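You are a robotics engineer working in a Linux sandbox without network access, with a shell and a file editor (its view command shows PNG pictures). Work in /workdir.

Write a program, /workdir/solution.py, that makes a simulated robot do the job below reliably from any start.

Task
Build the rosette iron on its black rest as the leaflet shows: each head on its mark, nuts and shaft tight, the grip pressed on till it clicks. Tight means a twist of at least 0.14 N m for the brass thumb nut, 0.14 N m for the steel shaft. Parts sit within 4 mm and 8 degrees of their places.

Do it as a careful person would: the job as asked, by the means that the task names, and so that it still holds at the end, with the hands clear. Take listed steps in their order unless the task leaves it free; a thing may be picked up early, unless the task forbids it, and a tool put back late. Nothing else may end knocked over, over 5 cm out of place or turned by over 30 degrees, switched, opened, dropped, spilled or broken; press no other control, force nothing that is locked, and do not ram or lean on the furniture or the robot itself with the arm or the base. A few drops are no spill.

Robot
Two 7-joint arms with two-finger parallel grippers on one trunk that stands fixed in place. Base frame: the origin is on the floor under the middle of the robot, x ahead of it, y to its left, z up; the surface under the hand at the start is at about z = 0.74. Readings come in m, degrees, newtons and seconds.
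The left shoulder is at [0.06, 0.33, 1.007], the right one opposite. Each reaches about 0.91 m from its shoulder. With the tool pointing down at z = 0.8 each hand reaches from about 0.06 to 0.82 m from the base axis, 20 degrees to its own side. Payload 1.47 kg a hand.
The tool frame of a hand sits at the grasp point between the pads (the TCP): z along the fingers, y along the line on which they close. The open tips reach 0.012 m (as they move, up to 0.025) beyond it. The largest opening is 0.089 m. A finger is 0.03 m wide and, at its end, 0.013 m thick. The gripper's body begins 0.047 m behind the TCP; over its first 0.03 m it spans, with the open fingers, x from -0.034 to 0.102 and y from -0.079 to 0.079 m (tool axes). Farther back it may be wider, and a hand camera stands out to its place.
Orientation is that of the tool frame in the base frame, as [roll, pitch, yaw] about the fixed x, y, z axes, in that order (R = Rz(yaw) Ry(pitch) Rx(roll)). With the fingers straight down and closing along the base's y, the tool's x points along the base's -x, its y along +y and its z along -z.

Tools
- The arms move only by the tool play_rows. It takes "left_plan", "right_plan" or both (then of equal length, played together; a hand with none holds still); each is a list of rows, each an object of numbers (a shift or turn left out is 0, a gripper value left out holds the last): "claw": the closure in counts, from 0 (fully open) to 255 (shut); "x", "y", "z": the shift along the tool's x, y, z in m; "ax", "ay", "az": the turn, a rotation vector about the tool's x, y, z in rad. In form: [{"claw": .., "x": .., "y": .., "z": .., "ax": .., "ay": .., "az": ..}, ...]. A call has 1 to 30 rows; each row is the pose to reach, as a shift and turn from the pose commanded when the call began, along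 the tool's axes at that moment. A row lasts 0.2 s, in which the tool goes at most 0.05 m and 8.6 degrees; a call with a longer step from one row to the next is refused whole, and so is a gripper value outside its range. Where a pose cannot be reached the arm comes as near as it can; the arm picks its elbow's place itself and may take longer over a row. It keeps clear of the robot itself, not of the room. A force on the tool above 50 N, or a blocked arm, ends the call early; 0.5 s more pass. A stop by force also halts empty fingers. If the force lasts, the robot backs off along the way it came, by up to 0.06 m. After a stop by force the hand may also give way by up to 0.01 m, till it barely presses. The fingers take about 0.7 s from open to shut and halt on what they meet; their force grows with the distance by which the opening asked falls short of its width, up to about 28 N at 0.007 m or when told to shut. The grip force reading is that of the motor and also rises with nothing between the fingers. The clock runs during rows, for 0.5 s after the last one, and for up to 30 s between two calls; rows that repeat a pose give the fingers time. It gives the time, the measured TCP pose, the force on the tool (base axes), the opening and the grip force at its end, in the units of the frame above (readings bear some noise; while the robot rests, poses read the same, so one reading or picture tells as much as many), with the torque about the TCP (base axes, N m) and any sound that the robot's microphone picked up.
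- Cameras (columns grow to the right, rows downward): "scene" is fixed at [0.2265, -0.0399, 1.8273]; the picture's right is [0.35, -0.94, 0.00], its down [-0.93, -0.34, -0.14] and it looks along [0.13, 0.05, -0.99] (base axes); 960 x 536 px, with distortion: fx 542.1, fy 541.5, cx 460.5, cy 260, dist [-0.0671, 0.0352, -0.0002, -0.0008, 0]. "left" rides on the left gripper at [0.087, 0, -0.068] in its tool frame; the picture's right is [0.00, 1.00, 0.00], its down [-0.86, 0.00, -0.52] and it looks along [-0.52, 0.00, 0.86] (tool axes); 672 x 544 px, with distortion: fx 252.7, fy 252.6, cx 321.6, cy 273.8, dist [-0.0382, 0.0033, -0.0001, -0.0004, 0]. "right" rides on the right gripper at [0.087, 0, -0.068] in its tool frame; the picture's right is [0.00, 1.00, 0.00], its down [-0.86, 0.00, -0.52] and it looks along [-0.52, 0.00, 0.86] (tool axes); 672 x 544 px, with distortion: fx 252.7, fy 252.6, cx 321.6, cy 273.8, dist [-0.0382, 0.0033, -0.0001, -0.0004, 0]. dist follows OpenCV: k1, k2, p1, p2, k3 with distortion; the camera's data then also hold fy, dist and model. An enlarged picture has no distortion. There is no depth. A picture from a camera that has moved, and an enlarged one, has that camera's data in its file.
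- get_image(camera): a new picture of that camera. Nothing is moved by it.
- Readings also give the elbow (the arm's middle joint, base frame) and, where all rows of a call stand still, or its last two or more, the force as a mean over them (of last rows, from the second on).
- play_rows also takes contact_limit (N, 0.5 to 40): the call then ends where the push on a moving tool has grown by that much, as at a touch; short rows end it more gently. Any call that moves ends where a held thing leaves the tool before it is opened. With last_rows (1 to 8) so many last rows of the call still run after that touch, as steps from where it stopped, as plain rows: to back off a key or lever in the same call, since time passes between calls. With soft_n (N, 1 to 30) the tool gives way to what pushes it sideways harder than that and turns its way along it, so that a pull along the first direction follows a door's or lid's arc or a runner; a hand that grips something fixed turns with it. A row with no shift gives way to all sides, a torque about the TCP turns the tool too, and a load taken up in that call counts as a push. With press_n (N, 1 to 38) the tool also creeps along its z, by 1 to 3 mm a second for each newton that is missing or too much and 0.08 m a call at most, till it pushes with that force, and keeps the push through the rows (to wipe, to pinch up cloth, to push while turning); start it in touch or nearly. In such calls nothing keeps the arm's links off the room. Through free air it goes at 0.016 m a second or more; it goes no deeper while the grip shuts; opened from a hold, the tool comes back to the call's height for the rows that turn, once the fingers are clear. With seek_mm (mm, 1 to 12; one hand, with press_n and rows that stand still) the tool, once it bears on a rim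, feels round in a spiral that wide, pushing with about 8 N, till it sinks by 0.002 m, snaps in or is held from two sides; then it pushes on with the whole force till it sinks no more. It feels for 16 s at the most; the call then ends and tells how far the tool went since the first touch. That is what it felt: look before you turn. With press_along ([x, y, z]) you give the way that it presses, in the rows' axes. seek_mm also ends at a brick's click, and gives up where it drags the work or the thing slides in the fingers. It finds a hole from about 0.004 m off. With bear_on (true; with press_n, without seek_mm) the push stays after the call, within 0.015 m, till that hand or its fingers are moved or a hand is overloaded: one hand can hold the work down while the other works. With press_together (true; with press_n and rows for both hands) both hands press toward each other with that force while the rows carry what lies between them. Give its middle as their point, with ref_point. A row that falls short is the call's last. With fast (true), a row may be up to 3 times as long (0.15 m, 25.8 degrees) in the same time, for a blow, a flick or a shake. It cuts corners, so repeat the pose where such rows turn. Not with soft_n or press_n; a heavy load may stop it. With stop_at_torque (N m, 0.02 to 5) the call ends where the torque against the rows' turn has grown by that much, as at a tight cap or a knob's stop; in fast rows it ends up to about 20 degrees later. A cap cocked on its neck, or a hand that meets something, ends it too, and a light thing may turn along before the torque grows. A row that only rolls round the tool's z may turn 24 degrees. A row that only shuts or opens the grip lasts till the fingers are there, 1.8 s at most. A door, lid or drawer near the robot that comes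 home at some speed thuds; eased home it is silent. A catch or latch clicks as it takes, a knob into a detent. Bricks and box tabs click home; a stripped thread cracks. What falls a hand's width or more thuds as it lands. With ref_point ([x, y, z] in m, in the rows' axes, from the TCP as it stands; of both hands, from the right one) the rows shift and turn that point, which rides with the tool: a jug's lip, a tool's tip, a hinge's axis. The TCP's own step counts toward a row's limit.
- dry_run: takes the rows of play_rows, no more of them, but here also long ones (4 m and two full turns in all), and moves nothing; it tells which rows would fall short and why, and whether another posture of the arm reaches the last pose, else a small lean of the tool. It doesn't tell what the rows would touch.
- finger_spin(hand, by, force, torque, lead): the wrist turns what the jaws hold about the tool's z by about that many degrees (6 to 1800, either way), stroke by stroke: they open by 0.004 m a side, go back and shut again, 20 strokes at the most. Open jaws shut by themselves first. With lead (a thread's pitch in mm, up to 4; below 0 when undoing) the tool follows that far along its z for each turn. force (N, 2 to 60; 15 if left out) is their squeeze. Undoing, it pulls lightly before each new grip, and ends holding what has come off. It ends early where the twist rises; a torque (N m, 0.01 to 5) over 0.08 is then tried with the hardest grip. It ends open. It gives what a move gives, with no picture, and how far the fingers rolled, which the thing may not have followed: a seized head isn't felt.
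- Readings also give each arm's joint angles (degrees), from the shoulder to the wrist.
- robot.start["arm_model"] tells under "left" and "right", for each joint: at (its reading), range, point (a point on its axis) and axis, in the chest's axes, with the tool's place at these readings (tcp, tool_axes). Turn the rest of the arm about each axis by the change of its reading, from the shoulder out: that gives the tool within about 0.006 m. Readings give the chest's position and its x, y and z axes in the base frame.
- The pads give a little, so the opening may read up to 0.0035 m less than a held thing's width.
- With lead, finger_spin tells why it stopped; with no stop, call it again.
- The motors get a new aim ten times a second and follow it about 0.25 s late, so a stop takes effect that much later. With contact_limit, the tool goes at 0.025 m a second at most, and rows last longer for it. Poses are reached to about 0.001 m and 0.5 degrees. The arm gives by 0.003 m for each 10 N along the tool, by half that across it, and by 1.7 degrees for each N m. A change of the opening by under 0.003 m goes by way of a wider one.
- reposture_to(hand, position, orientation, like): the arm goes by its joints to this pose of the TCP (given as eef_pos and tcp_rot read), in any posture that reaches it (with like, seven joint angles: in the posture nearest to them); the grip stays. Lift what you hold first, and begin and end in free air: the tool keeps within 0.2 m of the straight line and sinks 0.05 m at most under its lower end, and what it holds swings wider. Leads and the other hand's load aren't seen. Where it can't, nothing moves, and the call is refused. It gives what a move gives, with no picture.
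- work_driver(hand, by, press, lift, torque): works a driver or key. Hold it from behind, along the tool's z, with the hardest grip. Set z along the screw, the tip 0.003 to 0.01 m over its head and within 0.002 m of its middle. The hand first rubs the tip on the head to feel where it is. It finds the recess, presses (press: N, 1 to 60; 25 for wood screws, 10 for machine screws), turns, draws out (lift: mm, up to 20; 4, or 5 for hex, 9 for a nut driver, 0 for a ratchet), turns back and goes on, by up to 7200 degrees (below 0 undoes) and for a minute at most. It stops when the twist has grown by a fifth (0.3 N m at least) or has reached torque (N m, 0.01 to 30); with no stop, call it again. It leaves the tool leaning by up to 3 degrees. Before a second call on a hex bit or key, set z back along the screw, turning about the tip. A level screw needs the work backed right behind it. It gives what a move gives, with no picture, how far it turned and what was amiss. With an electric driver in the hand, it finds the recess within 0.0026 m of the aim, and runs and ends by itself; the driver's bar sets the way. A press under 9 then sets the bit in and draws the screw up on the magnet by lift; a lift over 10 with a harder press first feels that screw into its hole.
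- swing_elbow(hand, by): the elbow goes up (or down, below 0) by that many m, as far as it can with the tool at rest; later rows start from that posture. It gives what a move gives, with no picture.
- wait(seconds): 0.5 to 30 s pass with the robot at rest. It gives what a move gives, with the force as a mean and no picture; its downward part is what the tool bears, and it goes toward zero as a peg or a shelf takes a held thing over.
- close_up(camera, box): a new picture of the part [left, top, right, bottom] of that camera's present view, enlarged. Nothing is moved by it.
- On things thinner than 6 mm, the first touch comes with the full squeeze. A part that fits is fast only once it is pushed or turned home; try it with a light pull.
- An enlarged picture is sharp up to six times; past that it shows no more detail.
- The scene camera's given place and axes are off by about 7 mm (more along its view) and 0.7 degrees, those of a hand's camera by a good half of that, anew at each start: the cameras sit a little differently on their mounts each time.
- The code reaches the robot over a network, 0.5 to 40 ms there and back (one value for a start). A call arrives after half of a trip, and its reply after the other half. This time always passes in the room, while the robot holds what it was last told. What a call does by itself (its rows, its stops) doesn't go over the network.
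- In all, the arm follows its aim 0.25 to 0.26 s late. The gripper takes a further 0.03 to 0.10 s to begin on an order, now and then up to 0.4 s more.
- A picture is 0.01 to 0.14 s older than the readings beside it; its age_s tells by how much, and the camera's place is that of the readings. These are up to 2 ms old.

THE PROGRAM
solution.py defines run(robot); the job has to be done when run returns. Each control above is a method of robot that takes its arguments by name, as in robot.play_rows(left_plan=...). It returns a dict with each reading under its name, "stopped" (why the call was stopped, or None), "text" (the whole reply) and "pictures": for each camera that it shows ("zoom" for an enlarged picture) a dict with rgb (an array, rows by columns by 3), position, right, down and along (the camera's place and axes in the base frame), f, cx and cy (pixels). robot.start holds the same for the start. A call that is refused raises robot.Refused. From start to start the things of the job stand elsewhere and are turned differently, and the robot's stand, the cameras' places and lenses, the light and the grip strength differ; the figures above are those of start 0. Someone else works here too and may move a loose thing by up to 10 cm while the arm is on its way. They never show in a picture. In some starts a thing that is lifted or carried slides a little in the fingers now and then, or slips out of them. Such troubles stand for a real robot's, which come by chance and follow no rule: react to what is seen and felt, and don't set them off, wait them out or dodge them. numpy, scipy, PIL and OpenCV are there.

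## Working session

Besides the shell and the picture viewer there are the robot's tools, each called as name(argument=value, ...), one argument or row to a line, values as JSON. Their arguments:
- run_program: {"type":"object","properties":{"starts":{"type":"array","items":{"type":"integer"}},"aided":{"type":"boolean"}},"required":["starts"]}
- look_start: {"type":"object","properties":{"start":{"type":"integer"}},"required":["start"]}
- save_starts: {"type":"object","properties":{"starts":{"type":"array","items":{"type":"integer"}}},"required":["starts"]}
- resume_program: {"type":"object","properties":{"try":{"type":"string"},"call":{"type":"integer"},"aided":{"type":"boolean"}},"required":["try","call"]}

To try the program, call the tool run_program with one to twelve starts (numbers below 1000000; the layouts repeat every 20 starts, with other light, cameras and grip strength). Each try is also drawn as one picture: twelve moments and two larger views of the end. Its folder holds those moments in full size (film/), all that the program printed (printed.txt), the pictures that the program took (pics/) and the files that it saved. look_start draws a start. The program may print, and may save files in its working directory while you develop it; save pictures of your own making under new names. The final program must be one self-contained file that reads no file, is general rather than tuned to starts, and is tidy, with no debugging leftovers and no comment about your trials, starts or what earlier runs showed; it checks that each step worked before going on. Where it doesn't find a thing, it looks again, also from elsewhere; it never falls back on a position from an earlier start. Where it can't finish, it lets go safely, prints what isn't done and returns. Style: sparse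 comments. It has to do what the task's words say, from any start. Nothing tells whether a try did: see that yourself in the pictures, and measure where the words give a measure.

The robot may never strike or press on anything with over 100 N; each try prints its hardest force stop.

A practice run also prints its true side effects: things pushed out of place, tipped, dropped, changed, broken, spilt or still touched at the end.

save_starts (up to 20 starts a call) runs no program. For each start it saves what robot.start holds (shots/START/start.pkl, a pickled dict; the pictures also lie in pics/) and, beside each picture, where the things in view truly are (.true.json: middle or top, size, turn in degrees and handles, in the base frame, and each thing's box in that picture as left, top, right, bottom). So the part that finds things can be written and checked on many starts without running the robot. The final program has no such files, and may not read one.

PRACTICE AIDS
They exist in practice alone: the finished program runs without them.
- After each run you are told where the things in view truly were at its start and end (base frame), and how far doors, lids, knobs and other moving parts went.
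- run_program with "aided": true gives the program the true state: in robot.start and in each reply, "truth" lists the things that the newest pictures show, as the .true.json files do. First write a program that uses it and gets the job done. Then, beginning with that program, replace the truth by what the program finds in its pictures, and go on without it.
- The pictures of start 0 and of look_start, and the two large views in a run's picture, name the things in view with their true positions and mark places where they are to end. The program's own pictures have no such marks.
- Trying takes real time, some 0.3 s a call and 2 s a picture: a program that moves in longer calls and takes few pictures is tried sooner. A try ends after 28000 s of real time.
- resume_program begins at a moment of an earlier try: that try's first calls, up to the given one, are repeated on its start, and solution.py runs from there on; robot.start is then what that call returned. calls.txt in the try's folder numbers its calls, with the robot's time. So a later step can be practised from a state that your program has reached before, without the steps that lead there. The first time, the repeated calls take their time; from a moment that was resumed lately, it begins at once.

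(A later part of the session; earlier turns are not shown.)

```bash
cd /workdir; cat src/b_vision.py src/c_find.py
```

```text
# ---------------------------------------------------------------- pictures

def finger_tip(gap):
    """How far the finger tips reach beyond the TCP at this opening."""
    return np.sqrt(0.05715 ** 2 - (gap / 2 - 0.0076) ** 2) - 0.03195


def inside_hand(points, gap, margin=0.0):
    """Which points, in the tool's axes, lie in the fingers, their links or the gripper's body."""
    x, y, z = np.abs(points[..., 0]) - margin, np.abs(points[..., 1]), points[..., 2] - margin
    back = finger_tip(gap) - z
    outer = gap / 2 + margin + np.where(back < 0.014, 0.009, 0.016) + 1.2 * np.maximum(back - 0.036, 0)
    finger = (back > 0) & (x < 0.016 + 0.006 * (back > 0.036)) & (y > gap / 2 - margin) & (y < outer)
    return finger | ((z < -0.046) & (x < 0.04) & (y < 0.09))


class View:
    def __init__(self, picture, mount=np.zeros(6), gain=1.0, tool=None, gap=0.089):
        self.picture, self.tool, self.gap = picture, tool, gap
        self.f, self.centre = picture['f'], np.array([picture['cx'], picture['cy']])
        self.size = np.array(picture['rgb'].shape[1::-1])
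        self.gain = gain
        self.cache = {}
        self.remount(mount)

    def remount(self, mount):
        self.eye = camera_pose(self.picture) * Pose(mount[:3], turn(mount[3:]))

    @property
    def rgb(self):
        return self.picture['rgb'] * np.float32(self.gain)

    def project(self, points):
        local = self.eye.into(points)
        return local[..., :2] / np.maximum(local[..., 2:], 1e-3) * self.f + self.centre

    def on_plane(self, pixels, z):
        pixels = np.asarray(pixels, float)
        rays = np.concatenate([(pixels - self.centre) / self.f, np.ones(pixels.shape[:-1] + (1,))], -1) @ self.eye.R.T
        return self.eye.p + rays * ((z - self.eye.p[2]) / np.minimum(rays[..., 2:], -0.05))

    def sees(self, points):
        pixels = self.project(points)
        seen = ((pixels > 3) & (pixels < self.size - 4)).all(-1)
        if self.tool is not None:
            local, eye = self.tool.into(points), self.tool.into(self.eye.p)
            for x in (0.016, 0.008, 0.0, -0.008, -0.016, 0.021, 0.039):
                share = ((x - eye[0]) / np.minimum(local[..., 0] - eye[0], -1e-6))[..., None]
                seen &= (share[..., 0] > 1) | ~inside_hand(eye + share * (local - eye), self.gap, 0.3 * MM)
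        return seen

    def sample(self, image, points):
        pixels = self.project(points).astype(np.float32)
        return cv2.remap(image, pixels[..., 0], pixels[..., 1], cv2.INTER_LINEAR)

    def edge_field(self):
        if 'edges' not in self.cache:
            self.cache['edges'] = edge_field(self.rgb, max(0.8, self.f / 1000))
        return self.cache['edges']


def camera_pose(picture):
    u, _, v = np.linalg.svd(np.c_[picture['right'], picture['down'], picture['along']])
    return Pose(picture['position'], u @ v)


def greyness(rgb):
    return rgb[..., 2] - 0.55 * np.maximum(rgb[..., 0], rgb[..., 1])


def edge_field(rgb, blur):
    """Per pixel: strength and doubled direction of the colour edge, and the way toward bare steel."""
    rgb = cv2.GaussianBlur(rgb, (0, 0), blur)
    gx, gy = (cv2.Sobel(rgb, cv2.CV_32F, k, 1 - k, scale=blur / 8) for k in (1, 0))
    xx, yy, xy = (cv2.transform(a * b, np.ones((1, 3))) for a, b in ((gx, gx), (gy, gy), (gx, gy)))
    power = xx + yy
    crest = power / (cv2.dilate(power, np.ones((3, 3)), iterations=int(round(blur + 0.3))) + 1e-3)
    scale = crest / (power + 30)
    grey = greyness(rgb)
    return np.dstack([(xx - yy) * scale, 2 * xy * scale] + [cv2.Sobel(grey, cv2.CV_32F, k, 1 - k) for k in (1, 0)])


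def edge_profiles(view, shape, pose, offsets):
    """How edge-like the picture is at each offset across each visible edge point of the shape."""
    points, normals, grey = shape.contour(pose.into(view.eye.p))
    points, normals = pose.out(points), normals @ pose.R.T
    seen = view.sees(points)
    points, normals, grey = points[seen], normals[seen], grey[seen, None]
    if not len(points):
        return points, normals, np.zeros((0, len(offsets)))
    field = view.sample(view.edge_field(), points[:, None] + offsets[:, None] * normals[:, None])
    nx, ny = unit(normals @ view.eye.R[:, :2]).T[..., None]
    support = np.maximum(field[..., 0] * (nx * nx - ny * ny) + field[..., 1] * 2 * nx * ny, 0) ** 2
    wrong_way = field[..., 2] * nx + field[..., 3] * ny > 0
    return points, normals, support * (1 - 0.85 * grey * wrong_way)


def match(view, shape, pose):
    """The share of the shape's edges that the picture shows."""
    pixel = np.linalg.norm(pose.p - view.eye.p) / view.f
    support = edge_profiles(view, shape, pose, np.linspace(-1, 1, 5) * max(0.3 * MM, 0.6 * pixel))[2]
    return support.max(1).sum() / max(len(support), 40)


def fit(views, shape, guess, spread, axes=np.eye(3), start=None, blurs=(1.6, 1.0, 0.6, 0.35, 0.22)):
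    """Pulls the shape onto the edges; spread is the doubt about guess, in mm and degrees along axes."""
    frame = np.kron(np.eye(2), axes)
    prior = frame @ np.diag((np.array(spread) * np.repeat([MM, DEG], 3)) ** -2.0) @ frame.T
    pose = start or guess
    for blur in np.array(blurs) * MM:
        offsets = np.linspace(-3.5, 3.5, 29) * blur
        points, normals, support = map(np.vstack, zip(*(edge_profiles(v, shape, pose, offsets) for v in views)))
        slopes = np.c_[normals, np.cross(points - pose.p, normals)]
        drift = np.r_[pose.p - guess.p, turn_of(pose.R @ guess.R.T)]
        step = np.zeros(6)
        for _ in range(8):
            pull = support * np.exp(-0.5 * ((offsets - (slopes @ step)[:, None]) / blur) ** 2)
            total = pull.sum(1)
            weighted = slopes.T * (total / (total + 0.5) / (2 * blur) ** 2)
            target = pull @ offsets / np.maximum(total, 1e-9)
            step = np.linalg.solve(weighted @ slopes + prior, weighted @ target - prior @ drift)
        pose = Pose(pose.p + step[:3], turn(step[3:]) @ pose.R)
    return pose, min(match(v, shape, pose) for v in views)


def best_fit(views, shape, starts, spread, axes=np.eye(3), guess=None, keep=3):
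    rough = [fit(views, shape, guess or s, spread, axes, s, (1.2, 0.7, 0.45)) + (s,) for s in starts]
    rough.sort(key=lambda r: -r[1])
    fine = [fit(views, shape, guess or s, spread, axes, pose, (0.5, 0.35, 0.22, 0.22)) for pose, _, s in rough[:keep]]
    return max(fine, key=lambda r: r[1])


def lattice(axes, *reaches, step=MM):
    """Shifts along the columns of axes, each up to its reach in mm."""
    ticks = [np.arange(-round(r * MM / step), round(r * MM / step) + 1) * step for r in reaches]
    return np.stack(np.meshgrid(*ticks), -1).reshape(-1, 3) @ axes.T


def scan(views, shape, poses, shifts, count=3):
    """The few shifted poses whose edges are best seen."""
    scores = np.zeros((len(poses), len(shifts)))
    for view in views:
        sigma = 0.5 * MM * view.f / np.linalg.norm(poses[0].p - view.eye.p)
        field = cv2.GaussianBlur(view.edge_field()[..., :2], (0, 0), sigma)
        for row, pose in zip(scores, poses):
            points, normals, _ = shape.contour(pose.into(view.eye.p))
            points, normals = pose.out(points), normals @ pose.R.T
            seen = view.sees(points)
            if seen.any():
                nx, ny = unit(normals[seen] @ view.eye.R[:, :2]).T
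                found = view.sample(field, shifts[:, None] + points[seen])
                row += (found[..., 0] @ (nx * nx - ny * ny) + found[..., 1] @ (2 * nx * ny)) / max(seen.sum(), 40)
    picked = []
    for _ in range(count):
        i, j = np.unravel_index(scores.argmax(), scores.shape)
        picked.append(Pose(poses[i].p + shifts[j], poses[i].R))
        scores[i, np.linalg.norm(shifts - shifts[j], axis=1) < 2.2 * MM] = -9
    return picked


# ---------------------------------------------------------------- finding things

class Grid:
    """A level raster over the bench; rows run along y, columns along x."""

    def __init__(self, low, high, step):
        self.low, self.step = np.array(low[:2], float), step
        self.shape = tuple(np.maximum(np.ceil((np.array(high[:2]) - self.low) / step), 1).astype(int)[::-1])

    def points(self, z):
        rows, columns = np.indices(self.shape)
        return np.dstack([self.place(np.dstack([columns, rows])), np.full(self.shape, z)])

    def place(self, cells):
        return self.low + np.asarray(cells) * self.step

    def cell(self, places):
        return (np.asarray(places)[..., :2] - self.low) / self.step

    def read(self, image, places):
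        cells = np.clip(np.round(self.cell(places)).astype(int), 0, np.array(self.shape[::-1]) - 1)
        return image[cells[..., 1], cells[..., 0]]

    def draw(self, view, z):
        """The view as seen from straight above at height z, and where it is valid."""
        points = self.points(z)
        seen = cv2.resize(view.sees(points[1::3, 1::3]).astype(np.uint8), self.shape[::-1])
        return view.sample(view.rgb, points), cv2.erode(seen, np.ones((5, 5))) > 0


def footprint(view, low, high, step):
    corners = view.on_plane(np.array([[0, 0], [0, 1], [1, 0], [1, 1]]) * view.size, BENCH)[:, :2]
    low, high = np.maximum(corners.min(0), low), np.minimum(corners.max(0), high)
    return Grid(low, np.maximum(high, low + 0.15), step)


def disc(size):
    return cv2.getStructuringElement(cv2.MORPH_ELLIPSE, (int(size) | 1,) * 2)


def tidy(mask, opening, closing):
    mask = cv2.morphologyEx(mask.astype(np.uint8), cv2.MORPH_OPEN, disc(opening))
    return cv2.morphologyEx(mask, cv2.MORPH_CLOSE, disc(closing))


def blobs(mask, grid):
    """(centre, area in mm², outline) of each patch."""
    found = []
    for line in cv2.findContours(mask, cv2.RETR_EXTERNAL, cv2.CHAIN_APPROX_NONE)[0]:
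        m = cv2.moments(line)
        if m['m00'] > 4:
            centre = grid.place([m['m10'] / m['m00'], m['m01'] / m['m00']])
            found.append((centre, m['m00'] * (grid.step / MM) ** 2, grid.place(line[:, 0])))
    return found


def wood_balance(rgb):
    """Channel gains that give the bench its usual tone."""
    r, g, b = rgb[::3, ::3].reshape(-1, 3).T + 1.0
    wood = (r > 60) & (r < 250) & (g < 0.96 * r) & (g > 0.68 * r) & (b < 0.83 * g) & (b > 0.48 * g)
    if wood.mean() < 0.03:
        return np.ones(3)
    return np.array([1, 0.82 / np.median(g[wood] / r[wood]), 0.56 / np.median(b[wood] / r[wood])])


def colours(rgb):
    hue, sat, val = cv2.split(cv2.cvtColor(cv2.GaussianBlur(rgb, (0, 0), 0.7), cv2.COLOR_RGB2HSV))
    wood = (hue > 30) & (hue < 41) & (sat > 0.22) & (sat < 0.68) & (val > 45)
    if wood.mean() > 0.05:
        hue = hue + 35.5 - np.median(hue[wood])
    hue = wrap(hue)
    return {
        'wood': wood,
        'green': (hue > 105) & (hue < 175) & (sat > 0.12) & (val > 25),
        'blue': (hue < -120) & (hue > -165) & (sat > 0.3) & (val > 35),
        'white': (sat < np.where((hue > 105) & (hue < 175), 0.1, 0.21)) & (val > 75),
        'red': (np.abs(hue - 5) < 14) & (sat > 0.5) & (val > 60),
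        'brass': (hue > 39.3) & (hue < 62) & (val > 55) & ((sat > 0.72) | ((hue > 40.5) & (sat > 0.3) & (val > 190))),
        'orange': (hue > 8) & (val > 55) & (((hue < 33.3) & (sat > 0.68)) | ((hue < 28) & (sat > 0.2) & (val > 170))),
    }


def find_rest(view):
    """The rest's pose, from four red marks on the corners of a square, or None."""
    z = POCKETS
    grid = footprint(view, [0.1, -0.6], [0.9, 0.6], 1.5 * MM)
    rgb, seen = grid.draw(view, z)
    marks = np.array([c for c, area, _ in blobs(tidy(colours(rgb)['red'] & seen, 1, 5), grid) if 450 < area < 2400])
    for a in marks:
        for b in marks:
            middle, half = (a + b) / 2, (a - b) / 2
            others = middle + np.outer([1, -1], [-half[1], half[0]])
            if abs(np.hypot(*half) - 56.6 * MM) < 4 * MM and distances(marks, others).min(0).max() < 7 * MM:
                yaw = np.arctan2(half[1], half[0]) / DEG + 45
                starts = [upright([*middle, z], yaw + quarter) for quarter in (0, 90, 180, 270)]
                pose, score = best_fit([view], MARKS, starts, (5, 5, 8, 1, 1, 2), keep=1)
                return upright([*view.on_plane(view.project(pose.p), z)], pose.yaw) if score > 0.45 else None
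    return None


def calibrate(views):
    """The camera's true seat on the hand and the rest's pose, from views of the marks at several turns."""
    corners = np.array([seat.p for seat in SEATS.values()])
    sightings = []
    for view in views:
        rest = find_rest(view)
        if rest is not None:
            pose = fit([view], MARKS, rest, (9, 9, 9, 2, 2, 3))[0]
            sightings.append((view, view.project(pose.out(corners)), rest))
    if len(sightings) < 4:
        raise Trouble('the marks were not seen well enough to set the camera')

    def errors(x):
        found, places = [], upright(x[6:9], x[9]).out(corners)
        for view, pixels, _ in sightings:
            view.remount(x[:6])
            found.append((view.on_plane(pixels, x[8]) - places)[:, :2].ravel() / (0.1 * MM))
        return np.concatenate(found + [x[:3] / (8 * MM), x[3:6] / DEG, [(x[8] - POCKETS) / (0.1 * MM)]])

    rest = sightings[0][2]
    x = least_squares(errors, np.r_[np.zeros(6), rest.p, rest.yaw], x_scale=[MM] * 9 + [1]).x
    x = least_squares(errors, x, x_scale=[MM] * 9 + [1], loss='soft_l1', f_scale=2).x
    return x[:6], upright(x[6:9], x[9]), np.sqrt(np.mean(errors(x)[:-7] ** 2)) * 0.1 * MM


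class Search:
    """Looks for loose parts in one view, within a box on the bench."""

    # colour, (height, radius) of the discs that show it, least share
    DISCS = {'nut': ('brass', [(8, 10)], 0.22), 'guard': ('orange', [(9, 26)], 0.6),
             'grip': ('orange', [(20, 9), (42, 12), (66, 13), (78, 9)], 0.6),
             'shaft': ('glint', [(17, 12), (59, 7), (105, 4)], 0.12)}

    def __init__(self, view, low, high):
        self.view, self.grid = view, footprint(view, low, high, 2 * MM)
        self.tones = {name: mask.astype(np.float32) for name, mask in colours(view.rgb).items()}
        width = max(5, 9 * MM * view.f / (view.eye.p[2] - BENCH))
        glint = cv2.morphologyEx(greyness(view.rgb), cv2.MORPH_TOPHAT, np.ones((int(width),) * 2))
        self.tones['glint'] = np.clip(glint / 25 - 0.4, 0, 1)
        self.seen = view.sees(self.grid.points(BENCH + 4 * MM))
        self.ground = self.tone('wood', 0) + self.tone('green', 0) > 0.5
        self.paper = np.zeros(self.grid.shape, np.uint8)
        white = tidy(tidy(self.tone('white', 0) > 0.5, 1, 3), 19, 31)
        for line in cv2.findContours(white, cv2.RETR_EXTERNAL, cv2.CHAIN_APPROX_SIMPLE)[0]:
            cv2.fillConvexPoly(self.paper, cv2.convexHull(line), 1)
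        self.open = self.seen & (cv2.dilate(self.paper, disc(7)) == 0)
        self.spectra = {}

    def tone(self, name, z):
        return self.view.sample(self.tones[name], self.grid.points(BENCH + 4 * MM + z))

    def peaks(self, score, least, radius, count):
        rows, columns = np.nonzero((score >= cv2.dilate(score, disc(9))) & (score > least) & self.open)
        found = []
        for k in np.argsort(-score[rows, columns]):
            place = self.grid.place([columns[k], rows[k]])
            ring = circle(radius + 10 * MM, place)
            seen = self.grid.read(self.seen, ring)
            if seen.mean() > 0.4 and self.grid.read(self.ground, ring)[seen].mean() > 0.25:
                if all(np.hypot(*(place - other)) > 12 * MM for other, _ in found):
                    found.append((place, (rows[k], columns[k])))
            if len(found) == count:
                break
        return found

    def spectrum(self, z):
        if z not in self.spectra:
            fine = Grid(self.grid.low, self.grid.place(self.grid.shape[::-1]), MM)
            rgb, seen = fine.draw(self.view, BENCH + 5 * MM + z)
            field = cv2.GaussianBlur(edge_field(rgb, 0.7)[..., :2] * seen[..., None], (0, 0), 1.1)[::2, ::2]
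            size = [cv2.getOptimalDFTSize(n + 34) for n in self.grid.shape]
            self.spectra[z] = cv2.dft(np.pad(field, [(0, a - b) for a, b in zip(size + [2], field.shape)]))
        return self.spectra[z]

    def by_outline(self, kind, count):
        shape = SHAPES[kind]
        edges = shape.edges[shape.edges[:, 2] == shape.edges[0, 2]]
        spectrum = self.spectrum(edges[0, 2])
        yaws = np.arange(0, shape.period, 3 if kind == 'cross' else 6)
        maps = []
        for yaw in yaws:
            spots = upright([0, 0, 0], yaw).out(edges[:, :3])[:, :2] / self.grid.step
            doubled = -polar(1, 2 * (np.arctan2(edges[:, 4], edges[:, 3]) + yaw * DEG)) / len(edges)
            pattern = np.zeros_like(spectrum)
            for corner in np.ndindex(2, 2):
                cells = np.floor(spots).astype(int) + corner
                np.add.at(pattern, (cells[:, 1], cells[:, 0]), doubled * (1 - np.abs(spots - cells)).prod(1)[:, None])
            likeness = cv2.idft(cv2.mulSpectrums(spectrum, cv2.dft(pattern), 0, conjB=True), flags=cv2.DFT_SCALE)
            maps.append(likeness[:self.grid.shape[0], :self.grid.shape[1], 0])
        which = np.argmax(maps, 0)
        return [upright([*place, BENCH + 5 * MM], yaws[which[cell]])
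                for place, cell in self.peaks(np.max(maps, 0), 0.12, shape.reach, count)]

    def by_colour(self, kind, count):
        tone, discs, least = self.DISCS[kind]
        shares = []
        for z, r in discs:
            layer = self.tone(tone, z * MM)
            shares.append(cv2.filter2D(layer, -1, disc(r) / disc(r).sum()))
        share = np.maximum(np.prod(shares, 0), 0) ** (1 / len(discs))
        return [upright([*place, BENCH + 4 * MM]) for place, _ in self.peaks(share, least, SHAPES[kind].reach, count)]

    def belief(self, kind, pose):
        """Above 1 where such a part is taken to lie."""
        belief = match(self.view, SHAPES[kind], pose) / PARTS[kind].least
        if kind == 'nut':
            spots = pose.out([0, 0, 0.006]) + lattice(np.eye(3), 6, 6, 0, step=2 * MM)
            brass = self.view.sample(self.tones['brass'], spots[None]).mean()
            return min(max(belief, brass / 0.27), brass / 0.1)
        return belief

    def guesses(self, kind, count=2):
        return self.by_colour(kind, count) if kind in self.DISCS else self.by_outline(kind, count)
```

```bash
cd /workdir; cat src/d_arm.py src/e_bench.py
```

```text
# ---------------------------------------------------------------- the arms

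GIVE = 0.3 * MM  # along the tool, for each newton


def split_turn(R):
    """A tool's orientation as its yaw and its lean away from straight down (a level rotation vector)."""
    axis = np.cross(-UP, R[:, 2])
    lean = unit(axis) * np.arctan2(np.linalg.norm(axis), -R[2, 2])
    return Pose([0, 0, 0], turn(-lean) @ R).yaw, lean


def join_turn(yaw, lean):
    return turn(lean) @ pointing_down(UP, yaw).R


def claw_for(gap):
    return int(np.clip(round((1 - gap / 0.0888) * 255), 0, 255))


class Arm:
    def __init__(self, robot, hand):
        self.robot, self.hand, self.side = robot, hand, 1 if hand == 'left' else -1
        self.reply = robot.start
        self.model = robot.start['arm_model'][hand]
        self.chest = Pose(robot.start['chest position'], np.array(robot.start['chest axes']).T)
        self.shoulder = self.chest.out(self.model['point'][0])
        self.lens = robot.start['pictures'][hand]
        self.camera = self.pose.inverse() * camera_pose(self.lens)
        self.mount, self.gain = np.zeros(6), wood_balance(self.lens['rgb'])
        self.aim, self.samples = self.pose, 1
        self.wall, self.jaws = np.inf, np.zeros(3)
        self.load = self.rest = self.home = None

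    def reading(self, name):
        return self.reply[f'{self.hand}_{name}']

    @property
    def pose(self):
        return Pose(self.reading('eef_pos'), Rotation.from_euler('xyz', self.reading('tcp_rot'), degrees=True).as_matrix())

    @property
    def gap(self):
        return self.reading('finger_gap')

    def bearing(self, p):
        return np.arctan2(p[1] - self.shoulder[1], p[0] - self.shoulder[0]) / DEG

    def twist(self, pose):
        """How far the wrist is wound from its middle at this pose."""
        return wrap(split_turn(pose.R)[0] - self.bearing(pose.p))

    def forward(self, angles):
        """The tool's pose, and each joint's axis and place."""
        pose, axes, points = self.chest, [], []
        turns = turn(unit(np.array(self.model['axis'])) * (np.subtract(angles, self.model['at']) * DEG)[:, None])
        for axis, point, R in zip(self.model['axis'], self.model['point'], turns):
            axes.append(pose.R @ axis)
            points.append(pose.out(point))
            pose = pose * Pose(point - R @ point, R)
        return pose * Pose(self.model['tcp'], np.array(self.model['tool_axes']).T), np.array(axes), np.array(points)

    def solve(self, angles, goal, free=1):
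        """The nearest joint angles that reach goal, or None."""
        for _ in range(25):
            pose, axes, points = self.forward(angles)
            error = np.r_[goal.p - pose.p, turn_of(goal.R @ pose.R.T)]
            if np.linalg.norm(error) < 2 * MM:
                return angles
            slopes = np.c_[np.cross(axes, pose.p - points), axes].T * free
            step = slopes.T @ np.linalg.solve(slopes @ slopes.T + 1e-4 * np.eye(6), error) / DEG
            angles = angles + step / max(1, np.abs(step).max() / 20)
        return None

    def strain(self, angles, margin):
        """Above 0 where a joint is near its end or the elbow near the wall."""
        if angles is None:
            return np.inf
        low, high = np.array(self.model['range'], float).T
        low[3] = 22
        _, axes, points = self.forward(angles)
        elbow = points[3, 1] + 0.125 * abs(axes[3, 1])
        return max((low - angles).max(), (angles - high).max(), (elbow - self.wall + 0.02) / (3 * MM)) + margin

    def posture(self, goal):
        """Easy joint angles that reach goal, or None."""
        for swing in (0, 25, -25, 50, -50):
            angles = np.array([-self.side * self.bearing(goal.p), 15, swing, 100, 0, 65, self.side * self.twist(goal)])
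            angles = self.solve(angles, goal, [1, 1, 0, 1, 1, 1, 1])
            if self.strain(angles, 5) < 0:
                return angles
        return None

    def follows(self, poses):
        """Whether the arm gets along these poses from its present posture."""
        angles = np.array(self.reading('joint angles'))
        allowed = max(self.strain(angles, 2) + 0.5, 0)
        for pose in poses:
            angles = self.solve(angles, pose)
            if self.strain(angles, 2) > allowed:
                return False
        return self.strain(angles, 3) < 0 and abs(angles[2]) < 75

    def spare_reach(self, tool):
        """How much farther the arm could stretch at this pose."""
        along = tool.R[:, 2]
        outward = unit(np.cross(np.cross(tool.p - self.shoulder, UP), along))
        return 0.642 - np.linalg.norm(tool.p - 0.247 * along - 0.076 * outward - self.shoulder)

    def call(self, name, **arguments):
        self.reply = getattr(self.robot, name)(**arguments)
        return self.reply['stopped']

    def play(self, rows, **options):
        return self.call('play_rows', **{f'{self.hand}_plan': rows}, **options)

    def take_aim_from_readings(self):
        self.aim, self.samples = self.pose, 1

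    def refine_aim(self):
        self.samples = min(self.samples + 1, 6)
        off = self.aim.inverse() * self.pose
        self.aim = self.aim * Pose(off.p / self.samples, turn(turn_of(off.R) / self.samples))

    def row(self, pose):
        step = self.aim.inverse() * pose
        return dict(zip(('x', 'y', 'z', 'ax', 'ay', 'az'), np.r_[step.p, turn_of(step.R)].tolist()))

    def path(self, goals, step=0.04):
        """Poses from the present aim by way of the goals, turning the way that the wrist can."""
        poses = []
        for a, b in zip([self.aim, *goals], goals):
            (_, lean_a), (_, lean_b) = split_turn(a.R), split_turn(b.R)
            yaw_a, yaw_b = (self.bearing(pose.p) + self.twist(pose) for pose in (a, b))
            swing = np.hypot(yaw_b - yaw_a, np.linalg.norm(lean_b - lean_a) / DEG)
            count = int(np.ceil(max(np.linalg.norm(b.p - a.p) / step, swing / 8.2, 1e-6)))
            poses += [Pose(a.p + s * (b.p - a.p), join_turn(yaw_a + s * (yaw_b - yaw_a), lean_a + s * (lean_b - lean_a)))
                      for s in np.arange(1, count + 1) / count]
        return poses

    def move(self, *goals, step=0.04, gap=None, settle=2):
        """Through free air, by way of the goals."""
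        poses = self.path(goals, step) + [goals[-1]] * settle
        for part in np.array_split(poses, -(-len(poses) // 21)):
            rows = [self.row(pose) for pose in part]
            if gap is not None:
                rows[0]['claw'] = claw_for(gap)
            stopped = self.play(rows)
            self.aim = part[-1]
            if stopped or np.linalg.norm(self.pose.p - self.aim.p) > 0.025:
                self.take_aim_from_readings()
                raise Trouble(f'the {self.hand} arm did not get through: {stopped or "it fell short"}')
        if settle and np.linalg.norm(self.pose.p - self.aim.p) > 2.5 * MM:
            self.take_aim_from_readings()
            self.move(goals[-1], goals[-1], step=step, settle=0)
        if np.linalg.norm(self.pose.p - self.aim.p) > 6 * MM:
            self.take_aim_from_readings()
            raise Trouble(f'the {self.hand} arm fell short')
        if settle:
            self.refine_aim()

    def reposture(self, goal):
        angles = self.posture(goal)
        if angles is None:
            raise Trouble(f'the {self.hand} arm cannot reach {goal.p.round(2)}')
        stopped = self.call('reposture_to', hand=self.hand, position=goal.p.tolist(), like=angles.tolist(),
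                            orientation=Rotation.from_matrix(goal.R).as_euler('xyz', degrees=True).tolist())
        self.aim, self.samples = goal, 6
        if stopped:
            self.take_aim_from_readings()
            raise Trouble(f'the {self.hand} arm was stopped: {stopped}')

    def touch(self, goal, limit, step):
        """Straight toward goal till something is felt; tells whether it was."""
        start, poses = self.aim, self.path([goal], step)
        for part in np.array_split(poses, -(-len(poses) // 30)):
            stopped = self.play([self.row(pose) for pose in part], contact_limit=limit)
            self.aim = part[-1]
            if stopped:
                way = unit(goal.p - start.p)
                self.aim = Pose(start.p + way * ((self.pose.p - start.p) @ way), self.aim.R)
                if np.linalg.norm(self.aim.p - self.pose.p) > 2 * MM:
                    self.take_aim_from_readings()
                return True
        return False

    def press(self, force, rows=3, **options):
        stopped = self.play([{}] * rows, press_n=force, **options)
        self.take_aim_from_readings()
        if not stopped:
            self.aim = self.aim * Pose([0, 0, GIVE * force])
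        return stopped

    def roll(self, pivot, shift, gap, degrees, step, push=0.0, sink=0.0, **options):
        """Shifts, sets the fingers, bears down by push and turns clockwise about pivot, sinking on the way."""
        count = int(np.ceil(abs(degrees) / step))
        x, y, z = np.array(shift).tolist()
        rows = [{'x': x, 'y': y, 'z': z}, {'x': x, 'y': y, 'z': z, 'claw': claw_for(gap)}]
        rows += [{'x': x, 'y': y, 'z': z + push + sink * k / count, 'az': degrees * DEG * k / count}
                 for k in range(push == 0, count + 1)]
        stopped = self.play(rows, ref_point=list(pivot), **options)
        self.aim = (self.aim * Pose(np.add(pivot, [x, y, z + push + sink]))).spun(degrees) * Pose(pivot).inverse()
        if stopped:
            self.take_aim_from_readings()
        return stopped

    def grip(self, gap=0.0):
        self.play([{'claw': claw_for(gap)}])

    def look(self, points):
        """An enlarged picture that takes in these points."""
        local = (self.pose * self.camera).into(points)
        ray = local[:, :2] / np.maximum(local[:, 2:], 0.02)
        square = np.minimum((ray ** 2).sum(1, keepdims=True), 3)
        ray = ray * (1 + self.lens['dist'][0] * square + self.lens['dist'][1] * square ** 2)
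        size = np.array(self.lens['rgb'].shape[1::-1])
        pixels = np.clip(ray * self.lens['f'] + [self.lens['cx'], self.lens['cy']], 0, size)
        half = size / 2 * np.clip(((np.ptp(pixels, axis=0) + 16) / size).max(), 1 / 6, 1)
        middle = np.clip((pixels.min(0) + pixels.max(0)) / 2, half, size - half)
        box = np.round(np.r_[middle - half, middle + half]).astype(int).tolist()
        picture = self.robot.close_up(camera=self.hand, box=box)['pictures']['zoom']
        return View(picture, self.mount, self.gain, camera_pose(picture) * self.camera.inverse(), self.gap)


# ---------------------------------------------------------------- what stands on the bench

class Thing:
    def __init__(self, kind, pose, score=1.0):
        self.kind, self.pose, self.score, self.shape = kind, pose, score, SHAPES[kind]
        self.blocked, self.failures = [], []

    @property
    def middle(self):
        return self.pose.out([0, 0, self.shape.height / 2])

    @property
    def lowest(self):
        return self.pose.out(self.shape.cloud)[:, 2].min()

    def bounds(self, margin):
        cloud = self.pose.out(self.shape.cloud[::7])
        return np.vstack([cloud + margin * way for way in np.vstack([np.eye(3)[:2], -np.eye(3)[:2]])])

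    def covers(self, place, margin):
        return distances(self.pose.out(self.shape.cloud[::3]), [place]).min() < margin


def hand_hull(gap, shut):
    """Points on the underside of the closing fingers, the body, camera and wrist, in the tool's axes."""
    tip, inner, outer = finger_tip(shut) / MM, shut / 2 / MM, gap / 2 / MM
    boxes = [(-15, 15, inner, outer + 9, tip), (-15, 15, inner, outer + 16, tip - 14),
             (-20, 20, inner, outer + 28, tip - 36), (-20, 20, inner, min(outer + 42, 82), tip - 48),
             (-38, 40, 0, 82, -45), (40, 114, 0, 30, -50)]
    points = [np.c_[circle(r)[::2], np.full(37, z)] for r, z in ((70, -130), (110, -200), (110, -260))]
    for x0, x1, y0, y1, z in boxes:
        x, y = np.meshgrid(*(np.linspace(a, b, int((b - a) / 4) + 2) for a, b in ((x0, x1), (y0, y1))))
        points += [np.c_[x.ravel(), side * y.ravel(), np.full(x.size, z)] for side in (-1, 1)]
    return np.vstack(points) * MM


class Bench:
    def __init__(self, rest):
        self.rest = rest
        self.low, self.high = rest.p[:2] + [-0.24, -0.55], rest.p[:2] + [0.42, 0.55]
        self.grid = Grid(self.low - 0.15, self.high + 0.15, 2 * MM)
        self.ground = {name: np.zeros(self.grid.shape, np.uint8) for name in ('wood', 'green', 'blue', 'paper')}
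        self.fixed = np.full(self.grid.shape, BENCH, np.float32)
        self.loose, self.built = [], {}

    def note_ground(self, search):
        cells = search.grid.cell(self.grid.points(0)).astype(np.float32)
        for name, mask in self.ground.items():
            seen = search.paper if name == 'paper' else (search.tone(name, 0) > 0.5) & search.open
            mask |= cv2.remap(seen.astype(np.uint8), cells[..., 0], cells[..., 1], cv2.INTER_NEAREST)
        blue = tidy(self.ground['blue'], 3, 25)
        raised = 5.5 * tidy(self.ground['green'], 5, 9) + 9.0 * blue + 66.0 * cv2.erode(blue, disc(13))
        self.fixed = (BENCH + np.maximum(raised * MM, self.leaflet())).astype(np.float32)

    def leaflet(self):
        """Heights of the leaflet, which leans back from a straight foot behind the rest."""
        places = self.grid.points(0)[..., :2]
        paper = (self.ground['paper'] > 0) & (places[..., 0] > self.rest.p[0] + 0.1)
        paper &= np.abs(places[..., 1] - self.rest.p[1]) < 0.42
        rows = np.nonzero(paper.any(1))[0]
        if len(rows) < 40:
            return 0
        front = self.grid.place(np.c_[paper[rows].argmax(1), rows])
        best = (0, None, None)
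        for angle in np.arange(-30, 30.1, 0.5):
            depth = front @ polar(1, angle * DEG)
            near = np.abs(depth[::5, None] - depth) < 3 * MM
            inliers = near[near.sum(1).argmax()]
            best = max(best, (inliers.sum(), angle, front[inliers]), key=lambda b: b[0])
        back, along = polar(1, best[1] * DEG), polar(1, (best[1] + 90) * DEG)
        depth, span = places @ back - np.median(best[2] @ back) + 6 * MM, best[2] @ along
        within = (places @ along > span.min() - 8 * MM) & (places @ along < span.max() + 8 * MM)
        return np.clip(2.1 * depth, 0, 0.27) * within

    def on_rest(self, place, margin=0.0):
        return np.abs(self.rest.into([*place[:2], BENCH])[:2]).max() < 0.08 + margin

    def heights(self, without=None):
        heights = self.fixed.copy()
        corners = self.rest.out(np.array([[1, 1, 0], [1, -1, 0], [-1, -1, 0], [-1, 1, 0]]) * 0.08)
        cv2.fillConvexPoly(heights, np.int32(np.round(self.grid.cell(corners))), BENCH + 13 * MM)
        for thing in self.loose + list(self.built.values()):
            if thing is not without:
                cloud = thing.pose.out(thing.shape.cloud)
                cells = np.clip(np.round(self.grid.cell(cloud)).astype(int), 0, np.array(self.grid.shape[::-1]) - 1)
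                np.maximum.at(heights, (cells[:, 1], cells[:, 0]), cloud[:, 2])
        return heights

    def crowding(self, hull, without=None):
        """A cost of tool poses: 0 with room all round, over 100 where the hand would hit something."""
        heights = self.heights(without)
        heights[self.grid.points(0)[..., 1] > self.high[1] - 0.02] = 2
        grown = np.dstack([cv2.dilate(heights, disc(cells)) for cells in (3, 5, 9, 15)])
        margin = np.where(hull[:, 2] > 0.015, MM, 4 * MM)

        def cost(tool):
            points = tool.out(hull)
            hits = (self.grid.read(grown, points) > (points[:, 2] - margin)[:, None]).sum(0)
            return ((hits > 0) + 0.002 * np.minimum(hits, 200)) @ [100, 30, 10, 4]
        return cost

    def headroom(self, a, b, drop, radius):
        """The TCP height for going from a to b with something that hangs drop below it."""
        heights = cv2.dilate(self.heights(), np.ones((3, 3)))[::3, ::3]
        places = self.grid.points(0)[::3, ::3, :2] - a[:2]
        way = (b - a)[:2]
        share = np.clip(places @ way / max(way @ way, 1e-9), 0, 1)
        away = np.linalg.norm(places - share[..., None] * way, axis=2)
        low = max(heights[away < radius + 0.02].max(initial=0), BENCH + 0.092) + drop
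        return max(low, heights[away < 0.125].max(initial=0) - 0.045) + 0.015

    def free_spots(self, near, radius, allowed):
        """The nearest level, empty places for a thing of this radius."""
        taken = (self.heights() > BENCH + 7 * MM).astype(np.uint8)
        room = cv2.distanceTransform(1 - taken, cv2.DIST_L2, 3) * self.grid.step
        places = self.grid.points(BENCH)
        cost = np.linalg.norm(places[..., :2] - near[:2], axis=2) + 3 * np.maximum(radius + 0.05 - room, 0)
        wood, green = tidy(self.ground['wood'], 3, 5), tidy(self.ground['green'], 5, 3)
        size = disc(2 * (radius + 0.015) / self.grid.step)
        level = cv2.erode(wood & (1 - green), size) | cv2.erode(green, size)
        inside = ((places[..., :2] > self.low + 0.08) & (places[..., :2] < self.high - 0.08)).all(2)
        cost[(level == 0) | (room < radius + 0.015) | ~inside] = np.inf
        places[..., 2] += 8 * MM * green
        spots = np.zeros((0, 3))
        for k in np.argsort(cost, axis=None)[:np.isfinite(cost).sum():5]:
            place = places.reshape(-1, 3)[k]
            if len(spots) < 12 and distances(spots, [place]).min(initial=1) > 0.05 and allowed(place):
                spots = np.vstack([spots, place])
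        return spots
```

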